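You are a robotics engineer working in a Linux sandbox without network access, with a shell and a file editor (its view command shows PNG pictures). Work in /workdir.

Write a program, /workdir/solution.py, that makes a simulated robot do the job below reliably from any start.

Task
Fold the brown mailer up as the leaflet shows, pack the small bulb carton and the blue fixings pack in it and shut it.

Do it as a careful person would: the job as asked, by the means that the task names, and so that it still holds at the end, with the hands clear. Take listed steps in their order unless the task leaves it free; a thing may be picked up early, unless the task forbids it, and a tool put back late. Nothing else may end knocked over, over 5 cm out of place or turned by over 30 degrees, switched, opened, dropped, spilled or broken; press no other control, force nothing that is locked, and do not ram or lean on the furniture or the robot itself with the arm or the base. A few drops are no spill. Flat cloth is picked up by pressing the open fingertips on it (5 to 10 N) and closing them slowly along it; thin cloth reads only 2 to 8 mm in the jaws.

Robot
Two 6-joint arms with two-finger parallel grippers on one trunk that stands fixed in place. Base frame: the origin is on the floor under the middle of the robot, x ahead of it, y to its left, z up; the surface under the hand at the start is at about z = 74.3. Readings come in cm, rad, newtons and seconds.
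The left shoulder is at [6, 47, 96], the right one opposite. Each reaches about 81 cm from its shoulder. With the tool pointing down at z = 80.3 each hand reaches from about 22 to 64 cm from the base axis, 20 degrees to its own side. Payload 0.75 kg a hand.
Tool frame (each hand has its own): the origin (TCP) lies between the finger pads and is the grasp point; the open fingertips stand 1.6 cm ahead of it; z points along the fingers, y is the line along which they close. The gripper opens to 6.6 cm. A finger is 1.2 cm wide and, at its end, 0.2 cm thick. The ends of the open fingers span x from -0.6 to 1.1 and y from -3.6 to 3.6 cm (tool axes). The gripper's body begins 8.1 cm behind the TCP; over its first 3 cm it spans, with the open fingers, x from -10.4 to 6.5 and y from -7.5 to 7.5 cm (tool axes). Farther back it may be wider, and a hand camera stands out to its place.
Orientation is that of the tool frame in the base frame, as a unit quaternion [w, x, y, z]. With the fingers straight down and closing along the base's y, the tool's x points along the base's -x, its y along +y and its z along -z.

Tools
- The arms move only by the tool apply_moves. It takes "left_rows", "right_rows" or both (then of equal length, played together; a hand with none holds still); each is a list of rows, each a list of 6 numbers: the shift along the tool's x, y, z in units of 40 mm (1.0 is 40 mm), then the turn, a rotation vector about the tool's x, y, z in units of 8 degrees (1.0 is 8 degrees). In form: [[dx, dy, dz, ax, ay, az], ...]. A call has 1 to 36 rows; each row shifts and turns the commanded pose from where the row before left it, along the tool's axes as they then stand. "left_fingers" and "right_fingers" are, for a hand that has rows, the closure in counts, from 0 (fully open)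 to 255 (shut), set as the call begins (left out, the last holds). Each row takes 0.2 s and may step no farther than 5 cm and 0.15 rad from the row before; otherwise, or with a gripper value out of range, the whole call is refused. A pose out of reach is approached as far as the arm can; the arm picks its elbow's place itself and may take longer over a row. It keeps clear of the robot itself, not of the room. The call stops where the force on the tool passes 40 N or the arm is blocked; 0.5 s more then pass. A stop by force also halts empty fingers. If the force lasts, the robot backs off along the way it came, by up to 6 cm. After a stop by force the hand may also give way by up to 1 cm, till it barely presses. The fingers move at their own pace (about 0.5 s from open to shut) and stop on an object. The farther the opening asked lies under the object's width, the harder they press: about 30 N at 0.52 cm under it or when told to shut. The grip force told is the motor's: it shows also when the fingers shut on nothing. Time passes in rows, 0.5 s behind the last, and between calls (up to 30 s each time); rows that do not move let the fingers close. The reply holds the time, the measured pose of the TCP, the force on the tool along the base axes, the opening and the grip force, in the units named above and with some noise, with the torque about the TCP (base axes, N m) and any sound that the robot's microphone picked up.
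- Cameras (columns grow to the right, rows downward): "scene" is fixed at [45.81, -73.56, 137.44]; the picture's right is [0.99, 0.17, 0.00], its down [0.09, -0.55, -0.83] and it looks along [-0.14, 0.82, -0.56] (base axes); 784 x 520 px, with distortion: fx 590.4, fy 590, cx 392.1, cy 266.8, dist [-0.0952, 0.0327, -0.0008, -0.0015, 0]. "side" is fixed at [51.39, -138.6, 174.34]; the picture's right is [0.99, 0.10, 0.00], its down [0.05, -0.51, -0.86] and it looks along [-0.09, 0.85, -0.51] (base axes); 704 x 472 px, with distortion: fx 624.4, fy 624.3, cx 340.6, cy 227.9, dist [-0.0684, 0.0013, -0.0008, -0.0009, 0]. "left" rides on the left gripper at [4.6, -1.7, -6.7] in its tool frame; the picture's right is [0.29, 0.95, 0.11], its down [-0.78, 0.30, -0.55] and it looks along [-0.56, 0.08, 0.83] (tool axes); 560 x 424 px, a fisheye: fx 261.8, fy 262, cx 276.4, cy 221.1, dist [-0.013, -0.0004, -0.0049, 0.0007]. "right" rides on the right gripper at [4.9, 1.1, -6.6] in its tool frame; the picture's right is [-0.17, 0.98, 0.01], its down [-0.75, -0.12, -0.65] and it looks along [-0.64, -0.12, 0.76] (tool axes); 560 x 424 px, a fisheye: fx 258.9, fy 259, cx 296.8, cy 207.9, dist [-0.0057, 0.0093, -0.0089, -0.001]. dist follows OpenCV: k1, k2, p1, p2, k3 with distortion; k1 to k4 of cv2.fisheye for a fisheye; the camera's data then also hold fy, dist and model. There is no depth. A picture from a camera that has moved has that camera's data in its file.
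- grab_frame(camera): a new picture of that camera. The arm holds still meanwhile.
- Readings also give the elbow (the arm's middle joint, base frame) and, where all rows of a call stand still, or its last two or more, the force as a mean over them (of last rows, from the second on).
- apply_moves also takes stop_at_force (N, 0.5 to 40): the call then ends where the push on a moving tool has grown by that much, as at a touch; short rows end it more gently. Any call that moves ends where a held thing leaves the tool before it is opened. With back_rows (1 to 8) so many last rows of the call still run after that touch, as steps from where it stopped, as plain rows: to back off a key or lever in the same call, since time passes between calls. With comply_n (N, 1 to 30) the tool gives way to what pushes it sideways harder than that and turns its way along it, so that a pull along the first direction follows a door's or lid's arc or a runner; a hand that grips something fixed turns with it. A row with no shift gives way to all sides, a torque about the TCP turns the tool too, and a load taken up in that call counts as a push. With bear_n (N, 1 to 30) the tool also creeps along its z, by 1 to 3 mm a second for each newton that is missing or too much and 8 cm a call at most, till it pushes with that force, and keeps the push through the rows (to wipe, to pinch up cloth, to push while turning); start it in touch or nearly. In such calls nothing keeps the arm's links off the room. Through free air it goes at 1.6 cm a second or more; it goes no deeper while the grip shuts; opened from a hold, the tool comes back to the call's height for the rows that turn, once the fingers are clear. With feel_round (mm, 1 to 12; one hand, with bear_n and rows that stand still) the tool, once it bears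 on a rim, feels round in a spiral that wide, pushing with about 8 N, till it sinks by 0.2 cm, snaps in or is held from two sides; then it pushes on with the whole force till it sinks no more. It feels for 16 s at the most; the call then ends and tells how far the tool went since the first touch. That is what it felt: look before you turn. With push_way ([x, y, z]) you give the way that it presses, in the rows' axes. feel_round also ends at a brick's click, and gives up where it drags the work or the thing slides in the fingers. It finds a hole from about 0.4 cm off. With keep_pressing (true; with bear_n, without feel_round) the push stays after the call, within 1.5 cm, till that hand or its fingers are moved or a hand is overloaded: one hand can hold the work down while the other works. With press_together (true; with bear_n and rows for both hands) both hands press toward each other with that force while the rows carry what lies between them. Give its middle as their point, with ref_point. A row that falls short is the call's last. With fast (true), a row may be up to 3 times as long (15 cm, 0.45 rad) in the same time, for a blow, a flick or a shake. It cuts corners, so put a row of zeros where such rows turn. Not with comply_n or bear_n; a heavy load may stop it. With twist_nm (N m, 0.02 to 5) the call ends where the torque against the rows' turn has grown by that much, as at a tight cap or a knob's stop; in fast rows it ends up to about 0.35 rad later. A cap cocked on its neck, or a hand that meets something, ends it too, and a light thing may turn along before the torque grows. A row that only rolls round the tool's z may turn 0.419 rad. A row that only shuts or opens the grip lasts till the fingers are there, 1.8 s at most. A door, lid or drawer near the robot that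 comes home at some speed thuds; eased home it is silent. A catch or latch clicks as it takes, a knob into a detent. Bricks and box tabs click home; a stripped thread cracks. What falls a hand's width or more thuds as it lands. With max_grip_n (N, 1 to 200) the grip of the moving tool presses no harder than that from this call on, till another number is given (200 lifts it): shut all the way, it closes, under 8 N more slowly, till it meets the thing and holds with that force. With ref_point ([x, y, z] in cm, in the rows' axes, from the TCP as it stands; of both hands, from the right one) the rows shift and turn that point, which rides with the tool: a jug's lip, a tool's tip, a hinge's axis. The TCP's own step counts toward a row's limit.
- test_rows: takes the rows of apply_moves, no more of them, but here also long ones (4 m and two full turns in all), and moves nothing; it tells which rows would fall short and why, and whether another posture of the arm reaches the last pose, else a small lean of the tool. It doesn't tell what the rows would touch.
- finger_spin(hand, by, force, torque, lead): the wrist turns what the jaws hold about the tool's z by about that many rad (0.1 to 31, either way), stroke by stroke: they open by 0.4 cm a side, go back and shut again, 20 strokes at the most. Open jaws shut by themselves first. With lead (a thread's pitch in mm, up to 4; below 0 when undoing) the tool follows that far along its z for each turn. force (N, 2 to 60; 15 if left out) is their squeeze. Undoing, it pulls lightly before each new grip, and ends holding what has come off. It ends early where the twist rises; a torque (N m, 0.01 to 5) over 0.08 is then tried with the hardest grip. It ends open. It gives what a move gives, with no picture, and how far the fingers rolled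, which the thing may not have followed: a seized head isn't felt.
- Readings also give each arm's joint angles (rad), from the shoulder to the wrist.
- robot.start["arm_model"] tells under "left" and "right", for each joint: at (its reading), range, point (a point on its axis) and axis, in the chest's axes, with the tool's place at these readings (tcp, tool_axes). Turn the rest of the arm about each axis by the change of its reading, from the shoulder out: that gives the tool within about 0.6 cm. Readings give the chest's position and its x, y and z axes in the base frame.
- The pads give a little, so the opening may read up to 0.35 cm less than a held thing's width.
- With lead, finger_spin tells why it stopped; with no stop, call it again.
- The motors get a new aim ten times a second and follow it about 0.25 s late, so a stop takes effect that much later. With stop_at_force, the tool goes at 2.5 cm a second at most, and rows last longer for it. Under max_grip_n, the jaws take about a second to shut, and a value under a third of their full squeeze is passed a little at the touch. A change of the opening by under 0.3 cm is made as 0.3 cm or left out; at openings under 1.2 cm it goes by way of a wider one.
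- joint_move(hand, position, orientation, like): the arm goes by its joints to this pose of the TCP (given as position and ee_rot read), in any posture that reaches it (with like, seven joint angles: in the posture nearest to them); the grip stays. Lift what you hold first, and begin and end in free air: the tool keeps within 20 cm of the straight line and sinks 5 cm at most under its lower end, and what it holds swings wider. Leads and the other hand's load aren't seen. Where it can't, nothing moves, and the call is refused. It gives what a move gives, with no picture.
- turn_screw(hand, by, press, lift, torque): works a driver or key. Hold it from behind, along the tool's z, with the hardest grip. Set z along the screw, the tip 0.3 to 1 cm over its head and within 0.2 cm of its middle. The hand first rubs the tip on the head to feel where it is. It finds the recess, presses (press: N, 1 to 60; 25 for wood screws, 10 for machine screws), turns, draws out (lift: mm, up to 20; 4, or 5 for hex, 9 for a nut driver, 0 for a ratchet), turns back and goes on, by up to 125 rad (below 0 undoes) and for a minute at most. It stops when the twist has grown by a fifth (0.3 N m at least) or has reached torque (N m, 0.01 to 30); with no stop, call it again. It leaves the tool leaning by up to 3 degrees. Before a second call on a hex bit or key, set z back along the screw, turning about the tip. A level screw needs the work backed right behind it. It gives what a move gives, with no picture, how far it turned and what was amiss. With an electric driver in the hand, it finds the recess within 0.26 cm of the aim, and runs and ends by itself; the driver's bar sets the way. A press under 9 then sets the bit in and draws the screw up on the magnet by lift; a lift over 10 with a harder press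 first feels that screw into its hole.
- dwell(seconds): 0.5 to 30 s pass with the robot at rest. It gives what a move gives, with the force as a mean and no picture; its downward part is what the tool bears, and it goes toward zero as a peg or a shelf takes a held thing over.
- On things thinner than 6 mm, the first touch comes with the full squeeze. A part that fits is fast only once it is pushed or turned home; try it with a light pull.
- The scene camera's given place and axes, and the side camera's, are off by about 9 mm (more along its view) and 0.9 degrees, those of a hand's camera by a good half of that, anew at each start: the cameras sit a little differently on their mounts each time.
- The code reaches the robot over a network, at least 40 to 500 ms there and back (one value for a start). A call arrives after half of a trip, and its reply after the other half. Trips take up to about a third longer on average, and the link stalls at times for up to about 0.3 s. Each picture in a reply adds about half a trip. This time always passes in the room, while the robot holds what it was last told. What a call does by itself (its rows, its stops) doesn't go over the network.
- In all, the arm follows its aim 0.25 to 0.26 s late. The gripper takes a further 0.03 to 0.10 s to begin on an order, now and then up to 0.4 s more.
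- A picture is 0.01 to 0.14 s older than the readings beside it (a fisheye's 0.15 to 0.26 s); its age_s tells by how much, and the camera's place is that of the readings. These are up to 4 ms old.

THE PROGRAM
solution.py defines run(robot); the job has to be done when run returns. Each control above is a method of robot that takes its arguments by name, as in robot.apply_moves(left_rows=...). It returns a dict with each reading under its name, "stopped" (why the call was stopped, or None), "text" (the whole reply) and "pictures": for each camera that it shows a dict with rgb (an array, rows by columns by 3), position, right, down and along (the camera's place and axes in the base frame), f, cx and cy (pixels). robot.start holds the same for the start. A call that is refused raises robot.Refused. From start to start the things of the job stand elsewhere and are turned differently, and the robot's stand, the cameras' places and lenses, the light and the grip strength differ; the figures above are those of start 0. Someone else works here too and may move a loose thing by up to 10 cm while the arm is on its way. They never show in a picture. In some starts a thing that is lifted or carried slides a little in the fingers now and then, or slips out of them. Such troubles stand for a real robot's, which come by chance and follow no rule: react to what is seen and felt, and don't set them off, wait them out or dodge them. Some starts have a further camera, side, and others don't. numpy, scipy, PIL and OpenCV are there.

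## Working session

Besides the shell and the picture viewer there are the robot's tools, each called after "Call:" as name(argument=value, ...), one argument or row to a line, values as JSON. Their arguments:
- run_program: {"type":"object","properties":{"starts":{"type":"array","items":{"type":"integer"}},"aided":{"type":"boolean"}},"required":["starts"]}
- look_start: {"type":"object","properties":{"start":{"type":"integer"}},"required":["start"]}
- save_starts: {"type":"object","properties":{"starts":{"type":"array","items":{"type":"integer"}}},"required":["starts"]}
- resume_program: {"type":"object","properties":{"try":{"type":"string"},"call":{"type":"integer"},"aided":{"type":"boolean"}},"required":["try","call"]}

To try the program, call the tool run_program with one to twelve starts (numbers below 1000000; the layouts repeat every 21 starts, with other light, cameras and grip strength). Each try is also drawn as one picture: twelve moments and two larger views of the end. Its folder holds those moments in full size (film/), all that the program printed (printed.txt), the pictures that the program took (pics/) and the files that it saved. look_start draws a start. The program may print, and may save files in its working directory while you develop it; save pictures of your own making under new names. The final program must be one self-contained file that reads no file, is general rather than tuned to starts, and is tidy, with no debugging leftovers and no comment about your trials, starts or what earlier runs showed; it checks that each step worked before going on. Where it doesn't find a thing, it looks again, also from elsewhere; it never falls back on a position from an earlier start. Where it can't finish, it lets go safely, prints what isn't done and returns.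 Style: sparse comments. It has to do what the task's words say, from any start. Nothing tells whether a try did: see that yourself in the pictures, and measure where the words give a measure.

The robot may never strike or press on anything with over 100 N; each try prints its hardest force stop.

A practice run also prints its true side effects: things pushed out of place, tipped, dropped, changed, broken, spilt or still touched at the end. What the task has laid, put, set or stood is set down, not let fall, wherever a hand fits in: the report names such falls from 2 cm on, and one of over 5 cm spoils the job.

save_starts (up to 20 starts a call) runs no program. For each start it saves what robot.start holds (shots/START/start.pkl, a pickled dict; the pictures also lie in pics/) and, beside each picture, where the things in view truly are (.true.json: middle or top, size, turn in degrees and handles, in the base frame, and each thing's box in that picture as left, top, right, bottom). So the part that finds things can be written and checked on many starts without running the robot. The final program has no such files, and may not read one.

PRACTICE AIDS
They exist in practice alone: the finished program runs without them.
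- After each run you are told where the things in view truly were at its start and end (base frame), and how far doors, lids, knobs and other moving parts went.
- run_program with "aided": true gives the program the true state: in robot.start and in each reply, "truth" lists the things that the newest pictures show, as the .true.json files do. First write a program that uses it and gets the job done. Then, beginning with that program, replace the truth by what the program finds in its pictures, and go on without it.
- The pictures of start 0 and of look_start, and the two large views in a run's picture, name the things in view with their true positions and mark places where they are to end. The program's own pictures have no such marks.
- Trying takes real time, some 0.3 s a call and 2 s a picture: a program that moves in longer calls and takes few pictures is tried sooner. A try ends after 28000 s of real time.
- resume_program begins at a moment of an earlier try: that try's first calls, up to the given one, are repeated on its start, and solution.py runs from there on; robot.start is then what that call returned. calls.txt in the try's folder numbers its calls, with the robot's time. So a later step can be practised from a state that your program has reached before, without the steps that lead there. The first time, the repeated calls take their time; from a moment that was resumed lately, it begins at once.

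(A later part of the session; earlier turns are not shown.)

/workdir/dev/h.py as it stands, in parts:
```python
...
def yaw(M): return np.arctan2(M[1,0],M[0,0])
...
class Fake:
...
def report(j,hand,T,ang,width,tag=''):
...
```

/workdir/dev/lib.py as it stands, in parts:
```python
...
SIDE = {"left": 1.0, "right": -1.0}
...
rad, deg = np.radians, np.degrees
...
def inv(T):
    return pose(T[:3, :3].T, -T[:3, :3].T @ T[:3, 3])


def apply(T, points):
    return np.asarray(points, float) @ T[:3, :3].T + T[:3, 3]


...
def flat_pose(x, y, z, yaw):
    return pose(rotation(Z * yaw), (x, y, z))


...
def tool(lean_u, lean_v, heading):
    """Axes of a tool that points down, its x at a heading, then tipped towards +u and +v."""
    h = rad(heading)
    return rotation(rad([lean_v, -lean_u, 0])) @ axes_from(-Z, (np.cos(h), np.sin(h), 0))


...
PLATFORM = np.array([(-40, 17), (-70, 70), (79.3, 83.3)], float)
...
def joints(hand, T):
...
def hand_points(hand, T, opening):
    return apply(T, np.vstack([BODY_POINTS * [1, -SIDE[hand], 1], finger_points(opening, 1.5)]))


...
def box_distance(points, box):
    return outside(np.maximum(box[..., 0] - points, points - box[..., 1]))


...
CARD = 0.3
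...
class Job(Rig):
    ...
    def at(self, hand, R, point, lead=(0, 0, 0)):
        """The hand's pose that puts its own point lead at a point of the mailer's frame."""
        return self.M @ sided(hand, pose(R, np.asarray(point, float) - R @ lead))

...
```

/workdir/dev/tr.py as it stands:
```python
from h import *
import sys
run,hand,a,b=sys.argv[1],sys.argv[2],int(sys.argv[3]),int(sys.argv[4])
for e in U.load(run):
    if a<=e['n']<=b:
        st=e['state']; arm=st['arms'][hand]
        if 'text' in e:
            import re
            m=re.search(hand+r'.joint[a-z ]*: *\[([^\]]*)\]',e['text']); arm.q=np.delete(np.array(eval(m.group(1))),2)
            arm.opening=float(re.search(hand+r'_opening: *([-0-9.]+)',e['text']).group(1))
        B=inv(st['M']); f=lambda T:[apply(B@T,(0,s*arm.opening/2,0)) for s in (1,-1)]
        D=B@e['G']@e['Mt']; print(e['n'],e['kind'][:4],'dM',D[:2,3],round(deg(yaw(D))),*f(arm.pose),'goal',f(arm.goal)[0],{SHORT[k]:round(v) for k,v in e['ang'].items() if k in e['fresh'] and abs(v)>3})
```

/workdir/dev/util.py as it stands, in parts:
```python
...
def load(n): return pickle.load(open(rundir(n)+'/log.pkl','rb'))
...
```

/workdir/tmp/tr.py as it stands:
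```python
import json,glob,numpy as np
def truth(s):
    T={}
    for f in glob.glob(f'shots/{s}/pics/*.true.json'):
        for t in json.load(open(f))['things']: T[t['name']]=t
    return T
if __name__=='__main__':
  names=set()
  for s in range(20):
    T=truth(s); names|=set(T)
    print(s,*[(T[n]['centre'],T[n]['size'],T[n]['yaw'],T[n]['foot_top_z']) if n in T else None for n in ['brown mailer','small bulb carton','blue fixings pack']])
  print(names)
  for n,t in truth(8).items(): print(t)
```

```bash
cd /workdir && RUN=056 S=13 dev/o; cd dev; python tr.py 56.13 right 240 256; sed -n 240,258p ../runs/056_start13/calls.txt
```

```text
== runs/056_start13
cal True [0. 0.4 0. ]|36 rton39,-43|36 pack41,20|38 pack41,20|49 pack29,33|56 make_room|75 place moved 1.5,0.9,-5|94 place|114 pry li10|132 pry ri9|151 pry lbe13/15|181 lift_back B43|200 bend B89 rfe7/1|222 place moved -1.4,0.1,5|241 place|Stopped: the mailer is no longer recognised. Not done: raising the front and back walls, folding the side walls, packing the bulb carton, packing the fixings pack, shutting the lid.
240 appl dM [ 0.07 -0.01] 1 [ -1.32 -20.96  17.68] [  5.28 -20.98  17.67] goal [ -1.4 -21.   18. ] {'lbe': -5, 'li': 11, 'rbe': -13, 'ri': 11}
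241 pic dM [ 0.07 -0.01] 1 [ -1.32 -20.96  17.68] [  5.28 -20.98  17.67] goal [ -1.4 -21.   18. ] {'lbe': -5, 'li': 11, 'rbe': -13, 'ri': 11}
242 appl dM [0.04 0.06] 0 [-11.42  -5.71   2.56] [-4.83 -5.66  2.89] goal [-11.53  -6.     2.45] {'B': 82, 'li': 11, 'rbe': -13, 'ri': 11}
243 appl dM [0.04 0.06] 0 [-11.26  -5.56   0.94] [-4.67 -5.52  1.31] goal [-11.53  -6.     0.75] {'B': 82, 'li': 11, 'rbe': -13, 'ri': 11}
244 appl dM [0.04 0.06] 0 [-11.52  -5.91   0.91] [-4.93 -5.92  1.23] goal [-11.53  -6.     0.75] {'B': 82, 'li': 11, 'rbe': -13, 'ri': 11}
245 appl dM [0.04 0.06] 0 [-11.54  -5.95   0.11] [-4.95 -5.96  0.42] goal [-11.53  -6.    -0.02] {'B': 82, 'li': 11, 'rbe': -13, 'ri': 11}
246 appl dM [0.04 0.06] 0 [-11.58  -6.02  -0.22] [-5.01 -6.03  0.1 ] goal [-11.52  -6.    -0.02] {'B': 82, 'li': 11, 'rbe': -13, 'ri': 11}
247 appl dM [0.04 0.06] 0 [-11.56  -5.95  -0.19] [-5.54 -5.95  0.07] goal [-11.03  -6.     0.  ] {'B': 82, 'li': 11, 'rbe': -13, 'ri': 11}
248 appl dM [-0.01  0.06] 0 [-11.21  -6.02  -0.21] [-5.64 -6.    0.03] goal [-10.8   -6.     0.01] {'B': 82, 'li': 11, 'rbe': -13, 'ri': 11}
249 appl dM [-0.02  0.06] 0 [-10.66  -6.     2.28] [-5.57 -5.99  0.1 ] goal [-10.25  -6.     2.54] {'F': 25, 'B': 82, 'li': 11, 'rbe': -13, 'ri': 11}
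250 dwel dM [-0.02  0.06] 0 [-10.69  -6.04   2.29] [-5.6  -6.01  0.11] goal [-10.25  -6.     2.54] {'F': 26, 'B': 82, 'li': 11, 'rbe': -13, 'ri': 11}
251 appl dM [-0.2  0.1] 0 [-11.09  -5.89   2.7 ] [-5.05 -5.91  0.07] goal [-10.73  -6.     2.75] {'F': 10, 'B': 78, 'li': 11, 'rbe': -13, 'ri': 11}
252 appl dM [ 1.3  -0.21] 0 [-10.    -6.17   4.64] [-3.96 -6.2   1.99] goal [-9.69 -6.    5.21] {'F': 10, 'B': 78, 'lbe': -5, 'li': 11, 'rbe': -13, 'ri': 11}
253 appl dM [ 1.16 -0.2 ] 0 [-9.95 -6.11  4.83] [-3.9  -6.14  2.2 ] goal [-9.69 -6.    5.21] {'F': 10, 'B': 78, 'lbe': -5, 'li': 11, 'rbe': -13, 'ri': 11}
254 pic dM [ 1.16 -0.2 ] 0 [-9.95 -6.11  4.83] [-3.9  -6.14  2.2 ] goal [-9.69 -6.    5.21] {'F': 10, 'B': 78, 'lbe': -5, 'li': 11, 'rbe': -13, 'ri': 11}
255 appl dM [ 2.59 -8.34] -54 [-7.81 -3.84 20.65] [-3.7  -8.92 19.78] goal [-7.95 -3.82 20.94] {'F': 10, 'B': 77, 'lbe': -5, 'rbe': -13, 'ri': 11}
256 pic dM [ 2.59 -8.34] -54 [-7.81 -3.84 20.65] [-3.7  -8.92 19.78] goal [-7.95 -3.82 20.94] {'F': 10, 'B': 77, 'lbe': -5, 'rbe': -13, 'ri': 11}
240 426.6 s apply_moves
241 426.7 s grab_frame
242 429.9 s apply_moves
243 431.3 s apply_moves
244 433.5 s apply_moves
245 434.5 s apply_moves
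246 435.7 s apply_moves
247 436.9 s apply_moves
248 438.7 s apply_moves
249 442.2 s apply_moves
250 445.8 s dwell
251 447.6 s apply_moves
252 448.8 s apply_moves
253 450.1 s apply_moves
254 450.2 s grab_frame
255 452.9 s apply_moves
256 453.0 s grab_frame
257 455.7 s apply_moves
258 455.9 s grab_frame
```

View /workdir/runs/056_start13/film.png

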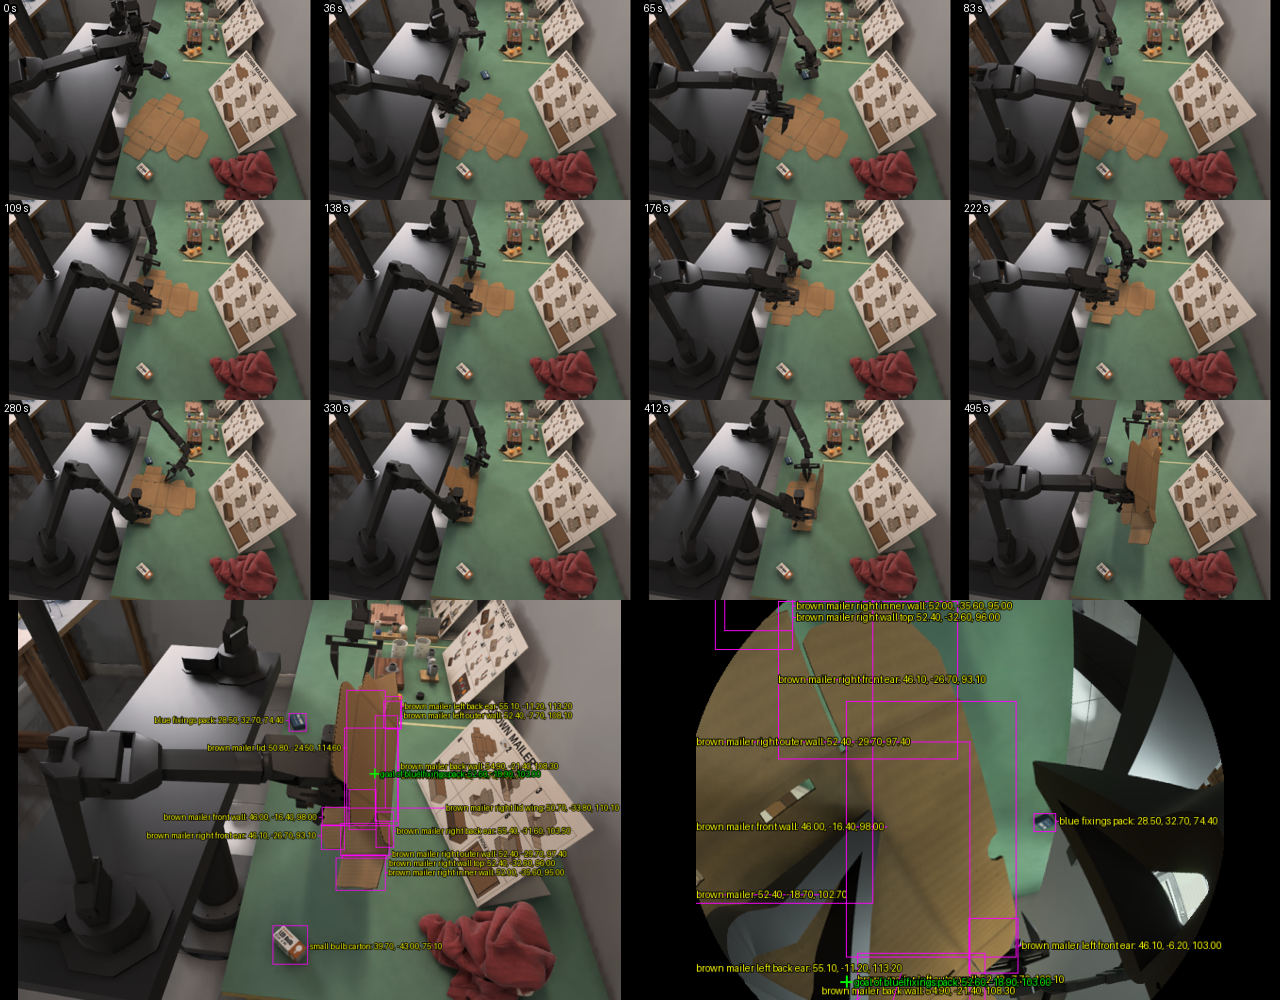

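```bash
cd /workdir/dev; cat > t_pry.py <<'E'
from h import *
import sys,re,glob,os
for d in sorted(glob.glob('/workdir/runs/05[0-9]_start*'))+sorted(glob.glob('/workdir/runs/0[6-9]*_start*')):
    run=os.path.basename(d); r=f"{int(run[:3])}.{run.split('start')[1]}"
    if len(sys.argv)>1 and int(run[:3])<int(sys.argv[1]): continue
    try: L=U.load(r)
    except Exception as e: continue
    out=[];last=None
    for e in L:
        if 'text' not in e: continue
        w=e.get('where',[])
        if 'pry' in w and 'observe' not in w and 'travel' not in w and 'approach' not in w:
            st=e['state']; hand=min(SIDE,key=lambda h:st['arms'][h].goal[2,3]+9*(st['arms'][h].width==4.4)); arm=st['arms'][hand]
            m=re.search(hand+r'.joint[a-z ]*: *\[([^\]]*)\]',e['text']); arm.q=np.delete(np.array(eval(m.group(1))),2)
            o=float(re.search(hand+r'_opening: *([-0-9.]+)',e['text']).group(1))
            B=inv(e['G']@e['Mt']); P=[apply(B@arm.pose,(0,s*o/2,0)) for s in (1,-1)]; k=0 if 'raise_front' in w else 1
            P.sort(key=lambda p:abs(p[k]))
            if last is None or e['n']-last>3: out.append(f"\n{r} {e['n']} {hand[0]} {'F' if k==0 else 'E' if 'lift_back' in w else 'I'}")
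            last=e['n']; out.append(f'{abs(P[0][k]):.2f},{P[0][2]:.2f}/{abs(P[1][k]):.1f},{P[1][2]:.1f}')
    print(*out,end='')
E
python t_pry.py
```

```text
56.1 82 l I 15.49,0.30/21.7,-0.0 15.52,0.23/21.7,-0.1 15.99,0.16/21.7,-0.1 15.96,0.18/21.1,-0.1 15.86,0.37/20.5,2.7 15.86,0.42/20.4,2.7 15.70,0.26/21.4,3.2 14.33,2.14/20.2,5.1 
56.1 99 r I 15.52,0.25/21.7,-0.1 15.56,0.02/21.7,-0.3 16.00,-0.06/21.7,-0.3 16.02,-0.10/21.3,-0.3 15.99,0.01/20.7,2.4 16.00,-0.00/20.7,2.4 15.91,-0.01/21.7,3.0 14.46,2.35/20.4,5.3 
56.1 117 l E 7.57,0.23/14.2,-0.1 7.61,0.14/14.2,-0.2 7.85,0.12/13.9,-0.1 7.88,0.12/13.7,-0.1 7.84,0.26/12.9,2.7 7.89,0.20/12.9,2.7 7.88,0.26/13.7,3.1 6.59,1.95/12.5,4.8 
56.1 203 r F 4.99,0.13/11.6,-0.2 5.08,-0.10/11.6,-0.4 5.33,-0.21/11.3,-0.5 5.31,-0.21/11.2,-0.5 5.39,-0.07/10.7,2.2 5.39,-0.07/10.7,2.2 5.35,-0.07/11.3,2.6 3.83,2.40/9.9,5.0
56.11 100 l I 15.64,0.21/21.8,-0.1 15.60,0.22/21.8,-0.1 15.93,0.20/21.6,-0.1 16.00,0.16/21.3,-0.1 15.89,0.27/20.6,2.6 15.90,0.24/20.6,2.6 15.86,0.16/21.5,3.1 15.85,1.01/21.7,3.9 
56.11 128 r I 15.38,0.29/21.6,-0.0 15.50,0.15/21.7,-0.2 15.90,0.09/21.4,-0.2 15.96,0.11/21.3,-0.1 15.90,0.20/20.7,2.6 15.88,0.25/20.6,2.6 15.85,0.18/21.6,3.1 14.24,2.65/20.2,5.5 
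56.11 146 l E 7.81,0.13/14.3,-0.1 7.78,0.14/14.3,-0.1 7.98,0.07/14.2,-0.2 7.92,0.14/13.8,-0.1 7.94,0.16/13.0,2.7 7.94,0.16/13.0,2.7 7.89,0.14/13.7,3.1 6.88,1.82/12.8,4.8
56.13 101 l I 15.49,0.26/21.6,-0.0 15.48,0.19/21.6,-0.1 15.74,0.15/21.4,-0.1 15.78,0.12/21.1,-0.1 15.73,0.23/20.5,2.6 15.71,0.24/20.4,2.6 15.69,0.24/21.5,3.2 14.39,2.10/20.3,5.1 
56.13 119 r I 15.60,0.34/21.8,0.0 15.56,0.15/21.7,-0.2 16.00,0.12/21.6,-0.1 16.02,0.12/21.3,-0.1 15.93,0.24/20.7,2.6 15.94,0.20/20.7,2.6 15.90,0.22/21.7,3.2 14.68,2.38/20.6,5.3 
56.13 138 l E 7.50,0.20/14.1,-0.1 7.45,0.10/14.0,-0.2 7.58,0.04/13.7,-0.2 7.55,0.12/13.7,-0.2 7.65,0.16/12.9,2.7 7.63,0.15/12.9,2.7 7.61,0.18/13.4,3.1 6.70,1.75/12.6,4.7 
56.13 245 r F 4.98,0.42/11.6,0.1 5.04,0.09/11.6,-0.2 5.57,0.06/11.6,-0.2 5.60,0.03/11.2,-0.2 5.53,0.10/10.6,2.3 5.56,0.11/10.6,2.3 4.89,-0.86/10.9,1.8 5.24,-1.05/11.3,1.6
56.5 96 l I 15.74,0.18/21.9,-0.1 15.75,0.18/21.9,-0.1 15.90,0.10/21.5,-0.2 15.79,0.18/21.1,-0.1 15.80,0.29/20.5,2.7 15.75,0.25/20.5,2.6 15.71,0.25/21.4,3.2 14.37,2.32/20.3,5.3 
56.5 114 r I 15.46,0.28/21.6,0.0 15.37,0.14/21.5,-0.2 15.78,0.08/21.3,-0.2 15.82,0.12/21.2,-0.1 15.76,0.23/20.5,2.6 15.78,0.19/20.5,2.6 15.84,0.14/21.5,3.1 14.28,2.33/20.2,5.3 
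56.5 132 l E 7.51,0.31/14.1,0.0 7.52,0.18/14.1,-0.1 7.92,0.15/14.0,-0.1 7.96,0.14/13.7,-0.1 8.03,0.18/13.0,2.6 8.03,0.19/13.0,2.6 8.03,0.13/13.8,3.0 6.78,1.85/12.7,4.8 
56.5 218 r F 4.95,0.21/11.5,-0.1 4.94,0.10/11.5,-0.2 5.05,0.11/11.3,-0.2 5.11,0.06/11.3,-0.2 5.10,0.08/10.7,2.5 5.09,0.20/10.7,2.6 5.07,0.14/11.0,2.8 3.57,2.75/9.6,5.3
```

```bash
cd /workdir && RUN=056 S=5 dev/o; cd dev; python tr.py 56.5 right 229 240;  python tr.py 56.5 left 231 240
```

```text
== runs/056_start5
cal True [ 0.4 -0.2 0. ]|36 rton34,-28|36 pack32,33|38 rton34,-28|48 rton29,-29|50 pack32,33|62 pack28,34|70 make_room|89 place|109 pry li10|127 pry ri10|145 pry lbe13|172 lift_back B43|191 bend B89|213 place|231 pry F13|251 bend share[78] moved 6.6,-0.5,23 F32|266 bend share[76] F98/90 lfe0/-18 li10/4 rfe1/-18|289 place moved 1.0,-0.4,5|308 place|325 bend rbe95/90|338 bend rfe91|351 fold_sides|364 bend lbe93/90|377 bend lfe97/94|390 bend B88|405 raise_side lo40|! 420 [lock_side] click, click|429 lock_side lo88|442 fold_sides|456 raise_side ro40|! 471 [lock_side] click, click|480 lock_side lt80/85 ro89 rt71/80|492 fold_sides li100/94|494 rton29,-29|509 rton37,-4 err [-1.4 0.6 -0.5]|516 pack|518 pack28,34|533 pack36,4|540 pack|550 shut_box|563 fold_tuck T55|582 shut_box share[50, 85, 87] lo96/90|603 fold_wing share[60, 78, 79] rw21/95|624 fold_wing share[60, 81, 83] rw77/98|634 shut_box|644 shut_box|! 652 [fold_wing] left|660 fold_wing lw76/96|671 shut_box|706 shut_lid moved -0.8,-0.3,5 L86/91|The mailer is folded, packed and shut.
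229 pic dM [0.12 0.1 ] 0 [-7.73 -3.78 20.78] [-3.65 -8.86 19.94] goal [-7.85 -3.74 20.94] {'F': 11, 'B': 83, 'lbe': -5, 'li': 11, 'rbe': -13}
230 appl dM [0.13 0.1 ] 0 [ -1.9  -21.02  17.93] [  4.66 -21.19  17.95] goal [ -2.04 -20.94  18.  ] {'lbe': -5, 'li': 11, 'rbe': -13, 'ri': 11}
231 pic dM [0.13 0.1 ] 0 [ -1.9  -21.02  17.93] [  4.66 -21.19  17.95] goal [ -2.04 -20.94  18.  ] {'lbe': -5, 'li': 11, 'rbe': -13, 'ri': 11}
232 appl dM [0.05 0.  ] 0 [ -1.92 -21.08  17.94] [  4.64 -21.25  17.97] goal [ -2.05 -21.04  18.  ] {'lbe': -5, 'li': 11, 'rbe': -13, 'ri': 11}
233 appl dM [0.04 0.01] 0 [ -1.92 -21.08  17.94] [  4.64 -21.25  17.97] goal [ -2.05 -21.04  18.  ] {'F': 11, 'B': 83, 'lbe': -5, 'li': 11, 'rbe': -13, 'ri': 11}
234 appl dM [0.04 0.01] 0 [ -1.92 -21.08  17.94] [  4.64 -21.25  17.97] goal [ -2.05 -21.04  18.  ] {'F': 11, 'B': 83, 'lbe': -5, 'li': 11, 'rbe': -13, 'ri': 11}
235 appl dM [ 0.08 -0.04] 0 [ -1.92 -21.08  17.94] [  4.64 -21.25  17.97] goal [ -2.05 -21.04  18.  ] {'F': 11, 'B': 83, 'lbe': -5, 'li': 11, 'rbe': -13, 'ri': 11}
236 appl dM [ 0.08 -0.04] 0 [ -0.91 -21.15  17.89] [  3.57 -21.27  17.91] goal [ -1.02 -21.08  18.  ] {'F': 11, 'B': 83, 'lbe': -5, 'li': 11, 'rbe': -13, 'ri': 11}
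237 appl dM [ 0.08 -0.04] 0 [-12.28   2.41   2.4 ] [-8.75  2.46  5.17] goal [-11.98   2.3    2.37] {'F': 11, 'B': 83, 'lbe': -5, 'li': 11}
238 appl dM [ 0.08 -0.04] 0 [-12.14   2.52   0.54] [-8.61  2.56  3.32] goal [-11.98   2.3    0.37] {'F': 11, 'B': 83, 'lbe': -5, 'li': 11}
239 appl dM [ 0.08 -0.04] 0 [-11.88   2.22   0.49] [-8.36  2.23  3.27] goal [-11.98   2.3    0.37] {'F': 11, 'B': 83, 'lbe': -5, 'li': 11}
240 appl dM [ 0.08 -0.04] 0 [-10.34   2.23   0.26] [-6.82  2.27  3.04] goal [-10.08   2.3    0.37] {'F': 13, 'B': 83, 'lbe': -5, 'li': 11}
231 pic dM [0.13 0.1 ] 0 [ 6.29 21.02 18.1 ] [-0.31 21.24 18.11] goal [ 6.05 20.8  18.  ] {'lbe': -5, 'li': 11, 'rbe': -13, 'ri': 11}
232 appl dM [0.05 0.  ] 0 [ 4.94 20.99 18.14] [ 0.55 21.11 18.13] goal [ 4.81 20.75 18.  ] {'lbe': -5, 'li': 11, 'rbe': -13, 'ri': 11}
233 appl dM [0.04 0.01] 0 [ 4.63 13.45  2.74] [ 0.24 13.48  2.73] goal [ 4.5  13.44  2.63] {'F': 11, 'B': 83, 'lbe': -5, 'li': 11, 'rbe': -13, 'ri': 11}
234 appl dM [0.04 0.01] 0 [ 4.59 13.43  0.85] [ 0.2  13.45  0.85] goal [ 4.5  13.44  0.63] {'F': 11, 'B': 83, 'lbe': -5, 'li': 11, 'rbe': -13, 'ri': 11}
235 appl dM [ 0.08 -0.04] 0 [ 4.62 13.47  0.54] [ 0.23 13.47  0.54] goal [ 4.5  13.44  0.63] {'F': 11, 'B': 83, 'lbe': -5, 'li': 11, 'rbe': -13, 'ri': 11}
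236 appl dM [ 0.08 -0.04] 0 [ 4.62 13.47  0.54] [ 0.23 13.47  0.54] goal [ 4.5  13.44  0.63] {'F': 11, 'B': 83, 'lbe': -5, 'li': 11, 'rbe': -13, 'ri': 11}
237 appl dM [ 0.08 -0.04] 0 [ 4.6  13.43  0.57] [ 0.21 13.43  0.58] goal [ 4.5  13.44  0.63] {'F': 11, 'B': 83, 'lbe': -5, 'li': 11}
238 appl dM [ 0.08 -0.04] 0 [ 4.6  13.43  0.57] [ 0.21 13.43  0.58] goal [ 4.5  13.44  0.63] {'F': 11, 'B': 83, 'lbe': -5, 'li': 11}
239 appl dM [ 0.08 -0.04] 0 [ 4.6  13.43  0.57] [ 0.21 13.43  0.58] goal [ 4.5  13.44  0.63] {'F': 11, 'B': 83, 'lbe': -5, 'li': 11}
240 appl dM [ 0.08 -0.04] 0 [ 4.6  13.43  0.57] [ 0.21 13.43  0.58] goal [ 4.5  13.44  0.63] {'F': 13, 'B': 83, 'lbe': -5, 'li': 11}
```

```bash
cd /workdir/dev; python tr.py 56.5 right 240 262 | grep -v pic| cut -c1-150;  python tr.py 56.5 left 241 262 | grep -v pic | cut -c1-100; python tr.py 56.1 right 222 232 | grep -v pic| cut -c1-150
```

```text
240 appl dM [ 0.08 -0.04] 0 [-10.34   2.23   0.26] [-6.82  2.27  3.04] goal [-10.08   2.3    0.37] {'F': 13, 'B': 83, 'lbe': -5, 'li': 11}
241 appl dM [ 6.35 -0.35] 23 [-1.31  1.41  0.79] [2.22 1.51 3.61] goal [-1.04  2.3   2.14] {'F': 55, 'B': 83, 'lbe': -6, 'li': 10, 'rbe': -13}
242 appl dM [ 6.57 -0.21] 24 [-1.06  1.49  0.92] [2.46 1.57 3.81] goal [-1.05  2.3   2.13] {'F': 55, 'B': 83, 'lbe': -6, 'li': 9, 'rbe': -13}
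243 appl dM [ 6.71 -0.  ] 25 [-0.9   1.8   1.21] [2.6  1.84 4.12] goal [-1.05  2.3   2.13] {'F': 56, 'B': 83, 'lbe': -6, 'li': 9, 'rbe': -13}
244 appl dM [6.77 0.08] 25 [-0.88  1.92  1.22] [2.62 1.94 4.13] goal [-1.05  2.3   2.13] {'F': 56, 'B': 83, 'lbe': -6, 'lt': 4, 'li': 9, 'rbe': -13}
245 dwel dM [6.77 0.08] 25 [-0.88  1.97  1.22] [2.62 1.98 4.13] goal [-1.05  2.3   2.13] {'F': 56, 'B': 83, 'lbe': -6, 'lt': 4, 'li': 9, 'rbe': -13}
246 appl dM [ 6.72 -0.35] 24 [-7.39  2.42  5.22] [-3.91  2.4   8.06] goal [-7.4  2.3  4.7] {'F': 31, 'B': 82, 'lbe': -6, 'li': 6}
247 appl dM [ 6.72 -0.35] 24 [-8.25  2.21  4.37] [-3.16  2.2   8.52] goal [-8.21  2.3   4.04] {'F': 31, 'B': 82, 'lbe': -6, 'li': 6}
248 appl dM [ 6.72 -0.34] 24 [-8.09 -3.82 20.76] [-4.   -8.88 19.91] goal [-7.84 -3.77 20.94] {'F': 31, 'B': 82, 'lbe': -6, 'li': 6}
250 appl dM [ 6.72 -0.35] 24 [ -1.71 -21.12  17.93] [  4.86 -21.31  17.95] goal [ -1.98 -20.95  18.  ] {'F': 31, 'B': 82, 'lbe': -6, 'li': 6, 'ri': 11
252 appl dM [0.19 0.04] 0 [-14.84 -16.1   17.94] [-10.78 -18.01  17.95] goal [-15.06 -15.83  18.  ] {'F': 31, 'B': 82, 'lbe': -6, 'li': 6, 'ri': 11}
253 appl dM [0.18 0.04] 0 [-12.45   2.36   4.63] [-8.93  2.4   7.43] goal [-12.42   2.3    4.61] {'F': 31, 'B': 82, 'lbe': -6, 'li': 6}
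254 appl dM [0.17 0.04] 0 [-10.58   2.2    2.25] [-7.06  2.26  5.03] goal [-10.55   2.3    2.26] {'F': 31, 'B': 82, 'lbe': -6, 'li': 6}
255 appl dM [0.17 0.04] 0 [-9.71  2.42  2.15] [-6.19  2.49  4.93] goal [-9.55  2.3   2.26] {'F': 32, 'B': 82, 'lbe': -6, 'li': 6}
256 appl dM [ 0.98 -0.01] 3 [-0.91  2.27  2.91] [2.5  2.34 5.79] goal [-1.01  2.3   2.16] {'F': 142, 'B': 82, 'lbe': -6, 'lfe': -9, 'li': 4, 'rbe': -1
257 appl dM [ 0.98 -0.01] 3 [-0.72  2.23  2.65] [2.65 2.3  5.52] goal [-1.    2.3   2.17] {'F': 146, 'B': 82, 'lbe': -6, 'lfe': -18, 'li': 4, 'rbe': -
258 appl dM [ 0.98 -0.01] 3 [-0.61  2.3   2.51] [2.76 2.31 5.42] goal [-1.01  2.3   2.16] {'F': 149, 'B': 82, 'lbe': -6, 'lfe': -26, 'li': 4, 'rbe': -
259 appl dM [ 0.98 -0.02] 3 [-0.56  2.22  2.45] [2.74 2.16 5.3 ] goal [-0.98  2.3   2.19] {'F': 150, 'B': 82, 'lbe': -6, 'lfe': -30, 'li': 4, 'rbe': -
260 dwel dM [ 0.98 -0.01] 3 [-0.59  2.27  2.41] [2.71 2.17 5.26] goal [-0.98  2.3   2.19] {'F': 150, 'B': 82, 'lbe': -6, 'lfe': -36, 'li': 4, 'rbe': -
261 appl dM [ 0.98 -0.01] 3 [-7.62  2.24  4.15] [-4.11  2.26  6.95] goal [-7.4  2.3  4.7] {'F': 90, 'B': 82, 'lbe': -6, 'lfe': -18, 'li': 4, 'rfe': -1
262 appl dM [ 0.98 -0.01] 3 [-8.47  2.32  3.72] [-3.35  2.37  7.84] goal [-8.21  2.3   4.04] {'F': 90, 'B': 82, 'lbe': -6, 'lfe': -18, 'li': 4, 'rfe':
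241 appl dM [ 6.35 -0.35] 23 [ 5.08 13.68  0.51] [ 0.69 13.6   0.53] goal [ 4.5  13.44  0.63] {'F': 
242 appl dM [ 6.57 -0.21] 24 [ 5.16 13.76  0.51] [ 0.74 13.67  0.53] goal [ 4.51 13.44  0.63] {'F': 
243 appl dM [ 6.71 -0.  ] 25 [ 5.15 13.75  0.51] [ 0.76 13.68  0.52] goal [ 4.5  13.44  0.63] {'F': 
244 appl dM [6.77 0.08] 25 [ 5.14 13.76  0.5 ] [ 0.75 13.71  0.5 ] goal [ 4.5  13.44  0.63] {'F': 56
245 dwel dM [6.77 0.08] 25 [ 5.14 13.76  0.5 ] [ 0.75 13.71  0.5 ] goal [ 4.5  13.44  0.63] {'F': 56
246 appl dM [ 6.72 -0.35] 24 [ 5.1  13.77  0.49] [ 0.68 13.7   0.51] goal [ 4.51 13.44  0.63] {'F': 
247 appl dM [ 6.72 -0.35] 24 [ 5.1  13.77  0.49] [ 0.68 13.7   0.51] goal [ 4.51 13.44  0.63] {'F': 
248 appl dM [ 6.72 -0.34] 24 [ 5.1  13.77  0.49] [ 0.68 13.7   0.51] goal [ 4.51 13.44  0.63] {'F': 
250 appl dM [ 6.72 -0.35] 24 [ 5.1  13.77  0.49] [ 0.68 13.7   0.51] goal [ 4.51 13.44  0.63] {'F': 
252 appl dM [0.19 0.04] 0 [ 4.33 13.63  0.49] [ 0.25 15.33  0.51] goal [ 3.66 13.57  0.63] {'F': 31,
253 appl dM [0.18 0.04] 0 [ 4.33 13.63  0.49] [ 0.25 15.33  0.51] goal [ 3.66 13.57  0.63] {'F': 31,
254 appl dM [0.17 0.04] 0 [ 4.33 13.63  0.49] [ 0.25 15.33  0.51] goal [ 3.66 13.57  0.63] {'F': 31,
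255 appl dM [0.17 0.04] 0 [ 4.33 13.63  0.49] [ 0.25 15.33  0.51] goal [ 3.66 13.57  0.63] {'F': 32,
256 appl dM [ 0.98 -0.01] 3 [ 4.45 13.72  0.48] [ 0.39 15.39  0.51] goal [ 3.65 13.57  0.63] {'F': 1
257 appl dM [ 0.98 -0.01] 3 [ 4.45 13.72  0.48] [ 0.39 15.39  0.51] goal [ 3.65 13.57  0.63] {'F': 1
258 appl dM [ 0.98 -0.01] 3 [ 4.45 13.72  0.48] [ 0.39 15.39  0.51] goal [ 3.65 13.57  0.63] {'F': 1
259 appl dM [ 0.98 -0.02] 3 [ 4.45 13.72  0.48] [ 0.39 15.39  0.51] goal [ 3.65 13.57  0.63] {'F': 1
260 dwel dM [ 0.98 -0.01] 3 [ 4.45 13.72  0.48] [ 0.39 15.39  0.51] goal [ 3.65 13.57  0.63] {'F': 1
261 appl dM [ 0.98 -0.01] 3 [ 4.44 13.72  0.48] [ 0.41 15.38  0.51] goal [ 3.63 13.58  0.63] {'F': 9
262 appl dM [ 0.98 -0.01] 3 [ 4.44 13.72  0.48] [ 0.41 15.38  0.51] goal [ 3.63 13.58  0.63] {'F': 9
222 appl dM [ 0.11 -0.04] 0 [-12.13   2.33   2.02] [-8.57  2.35  4.78] goal [-11.99   2.3    2.27] {'F': 11, 'B': 83, 'lbe': -5, 'li': 10}
223 appl dM [ 0.11 -0.04] 0 [-12.11   2.33   0.15] [-8.55  2.34  2.92] goal [-11.99   2.3    0.27] {'F': 11, 'B': 83, 'lbe': -5, 'li': 10}
224 appl dM [ 0.11 -0.04] 0 [-10.74   2.57   0.1 ] [-7.18  2.6   2.86] goal [-10.09   2.3    0.27] {'F': 12, 'B': 83, 'lbe': -5, 'li': 10}
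225 appl dM [ 1.29 -0.37] 4 [-0.94  2.19  2.68] [2.45 2.23 5.55] goal [-1.01  2.3   2.16] {'F': 141, 'B': 83, 'lbe': -5, 'lfe': -7, 'li': 10, 'rfe': -
226 appl dM [ 1.34 -0.35] 4 [-0.67  2.2   2.46] [2.72 2.25 5.33] goal [-1.01  2.3   2.16] {'F': 145, 'B': 83, 'lbe': -5, 'lfe': -15, 'li': 10, 'rfe': 
227 appl dM [ 1.32 -0.35] 4 [-0.6   2.27  2.39] [2.76 2.28 5.26] goal [-1.    2.3   2.17] {'F': 147, 'B': 83, 'lbe': -5, 'lfe': -22, 'li': 10, 'rfe': 
228 dwel dM [ 1.33 -0.36] 4 [-0.53  2.23  2.15] [2.83 2.15 5.02] goal [-1.    2.3   2.17] {'F': 149, 'B': 83, 'lbe': -5, 'lfe': -30, 'li': 10, 'rbe': 
229 appl dM [ 1.32 -0.35] 4 [-7.62  2.18  4.22] [-4.1   2.15  7.04] goal [-7.41  2.3   4.69] {'F': 89, 'B': 83, 'lbe': -5, 'lfe': -14, 'li': 10, 'rfe'
230 appl dM [ 1.32 -0.35] 4 [-8.58  2.15  3.67] [-3.42  2.19  7.8 ] goal [-8.22  2.3   4.03] {'F': 89, 'B': 83, 'lbe': -5, 'lfe': -14, 'li': 10, 'rfe'
231 appl dM [ 1.32 -0.35] 4 [-8.11 -3.87 20.66] [-4.02 -8.99 19.82] goal [-7.84 -3.78 20.94] {'F': 89, 'B': 83, 'lbe': -5, 'lfe': -14, 'li': 10, 'rfe'
```

```bash
cd /workdir && RUN=056 S=11 dev/o; cd dev; python - <<'E'
from h import *
L=U.load('56.11')
for e in L:
    if 'text' in e and 'reach' in e['text']:
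        print(e['n'],[l for l in e['text'].split('\n') if 'reach' in l or 'right_position' in l], e['state']['M'][:3,3], deg(yaw(e['state']['M'])), e['state']['arms']['right'].goal[:3,3]); st=e['state']
        a=st['arms']['right']; print(box_distance(hand_points('right',a.goal,4.4),PLATFORM).min(), joints('right',a.goal))
j=Job(Fake(0)); j.M=flat_pose(43.1,.5,74,0)
for hand,ang,us,M in (('left',dict(front=150,back=83),(2.3,1.3),j.M),('left',dict(front=120,back=83),(2.3,1.3),j.M),('right',dict(back=150),(-2.3,-1.3),flat_pose(29,1,73.1,0)),('right',dict(back=120),(-2.3,-1.3),flat_pose(30,1,73.1,0)),('left',dict(front=90,back=83),(0,0),flat_pose(36,1,73.1,0))):
    j.M=M
    for u,w in zip(us,(4.4,6.4)):
        report(j,hand,j.at(hand, tool(0, 43, -90), (u, -13.8, CARD), 0.49 * X),ang,w,f'{ang} {u} {w}')
E
```

```text
== runs/056_start11
cal True [ 0.4 0.1 -0. ]|36 rton28,-41|36 pack29,17|38 pack29,17|49 pack28,33|56 make_room|75 place|94 place|121 pry share[62, 93, 93] moved -1.3,-3.2,-3 li8|141 pry ri10|159 pry lbe13|! 161 [travel] right hand OOR: row 10 (row 10: the arm would meet the robots body; short by 0.6 cm and 0.017 rad)|170 until B1|! 172 [travel] right hand OOR: row 11 (row 11: the arm would meet the robots body; short by 2.1 cm and 0.052 rad)|181 until B1|! 183 [travel] right hand OOR: row 11 (row 11: the arm would meet the robots body; short by 2.1 cm and 0.052 rad)|192 until B1|Stopped: the back panel does not stay folded. Not done: raising the front and back walls, folding the side walls, packing the bulb carton, packing the fixings pack, shutting the lid.
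161 ['right_position: [24.95, -13.16, 79.46]', "right hand out of reach, approached as far as the arm can: row 10 (row 10: the arm would meet the robot's body; short by 0.6 cm and 0.017 rad)"] [28.35  0.14 73.11] -3.159206019672435 [ 25.31 -13.16  75.74]
0.38234314180811424 [ 0.81  0.44  2.41  2.15  0.56 -2.78]
172 ['right_position: [24.88, -13.15, 79.42]', "right hand out of reach, approached as far as the arm can: row 11 (row 11: the arm would meet the robot's body; short by 2.1 cm and 0.052 rad)"] [28.37  0.12 73.11] -3.163498605578337 [ 25.33 -13.17  75.74]
0.39623313736532495 [ 0.81  0.44  2.41  2.15  0.56 -2.78]
183 ['right_position: [24.98, -13.1, 79.36]', "right hand out of reach, approached as far as the arm can: row 11 (row 11: the arm would meet the robot's body; short by 2.1 cm and 0.052 rad)"] [28.34  0.14 73.11] -3.1554260277818025 [ 25.31 -13.15  75.74]
0.37573243921160326 [ 0.81  0.44  2.41  2.15  0.56 -2.78]
{'front': 150, 'back': 83} 2.3 4.4 q345 1.2 0.72 -2.1 room 0.40 hands 23.7 plat 20.9 tab 2.1/0.3 xmax 53 body lw 2.6 fing lo -0.0 lbe 0.1 lt 0.7
{'front': 150, 'back': 83} 1.3 6.4 q345 1.2 0.71 -2.1 room 0.42 hands 23.3 plat 19.9 tab 2.1/0.3 xmax 52 body li 2.8 fing lfe -0.3 lo -0.0 lbe 0.1 lt 0.7
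{'front': 120, 'back': 83} 2.3 4.4 q345 1.2 0.72 -2.1 room 0.40 hands 23.7 plat 20.9 tab 2.1/0.3 xmax 53 body lw 2.6 fing lo -0.0 lbe 0.1 lt 0.7
{'front': 120, 'back': 83} 1.3 6.4 q345 1.2 0.71 -2.1 room 0.42 hands 23.3 plat 19.9 tab 2.1/0.3 xmax 52 body li 2.8 fing lo -0.0 lbe 0.1 lfe 0.4 lt 0.7
{'back': 150} -2.3 4.4 q345 2.1 0.58 -2.8 room 0.14 hands 29.8 plat 2.2 tab 2.1/0.3 xmax 34 body ri 2.8 fing ro -0.0 rt 0.7
{'back': 150} -1.3 6.4 q345 2.0 0.58 -2.7 room 0.18 hands 29.7 plat 3.2 tab 2.1/0.3 xmax 35 body ri 2.8 fing rbe -0.3 ro -0.0 rt 0.7
{'back': 120} -2.3 4.4 q345 2.0 0.58 -2.7 room 0.18 hands 29.7 plat 3.2 tab 2.1/0.3 xmax 35 body rw 2.0 fing ro -0.0 rt 0.7
{'back': 120} -1.3 6.4 q345 1.9 0.58 -2.7 room 0.22 hands 29.6 plat 4.2 tab 2.1/0.3 xmax 36 body rw 2.0 fing ro -0.0 rbe 0.4 rt 0.7
{'front': 90, 'back': 83} 0 4.4 q345 1.6 0.62 -2.5 room 0.42 hands 22.6 plat 11.5 tab 2.1/0.3 xmax 44 body li 2.8 fing lo -0.0 lt 0.7
{'front': 90, 'back': 83} 0 6.4 q345 1.6 0.62 -2.5 room 0.42 hands 22.6 plat 11.5 tab 2.1/0.3 xmax 44 body li 2.8 fing lo -0.0 lt 0.7
```

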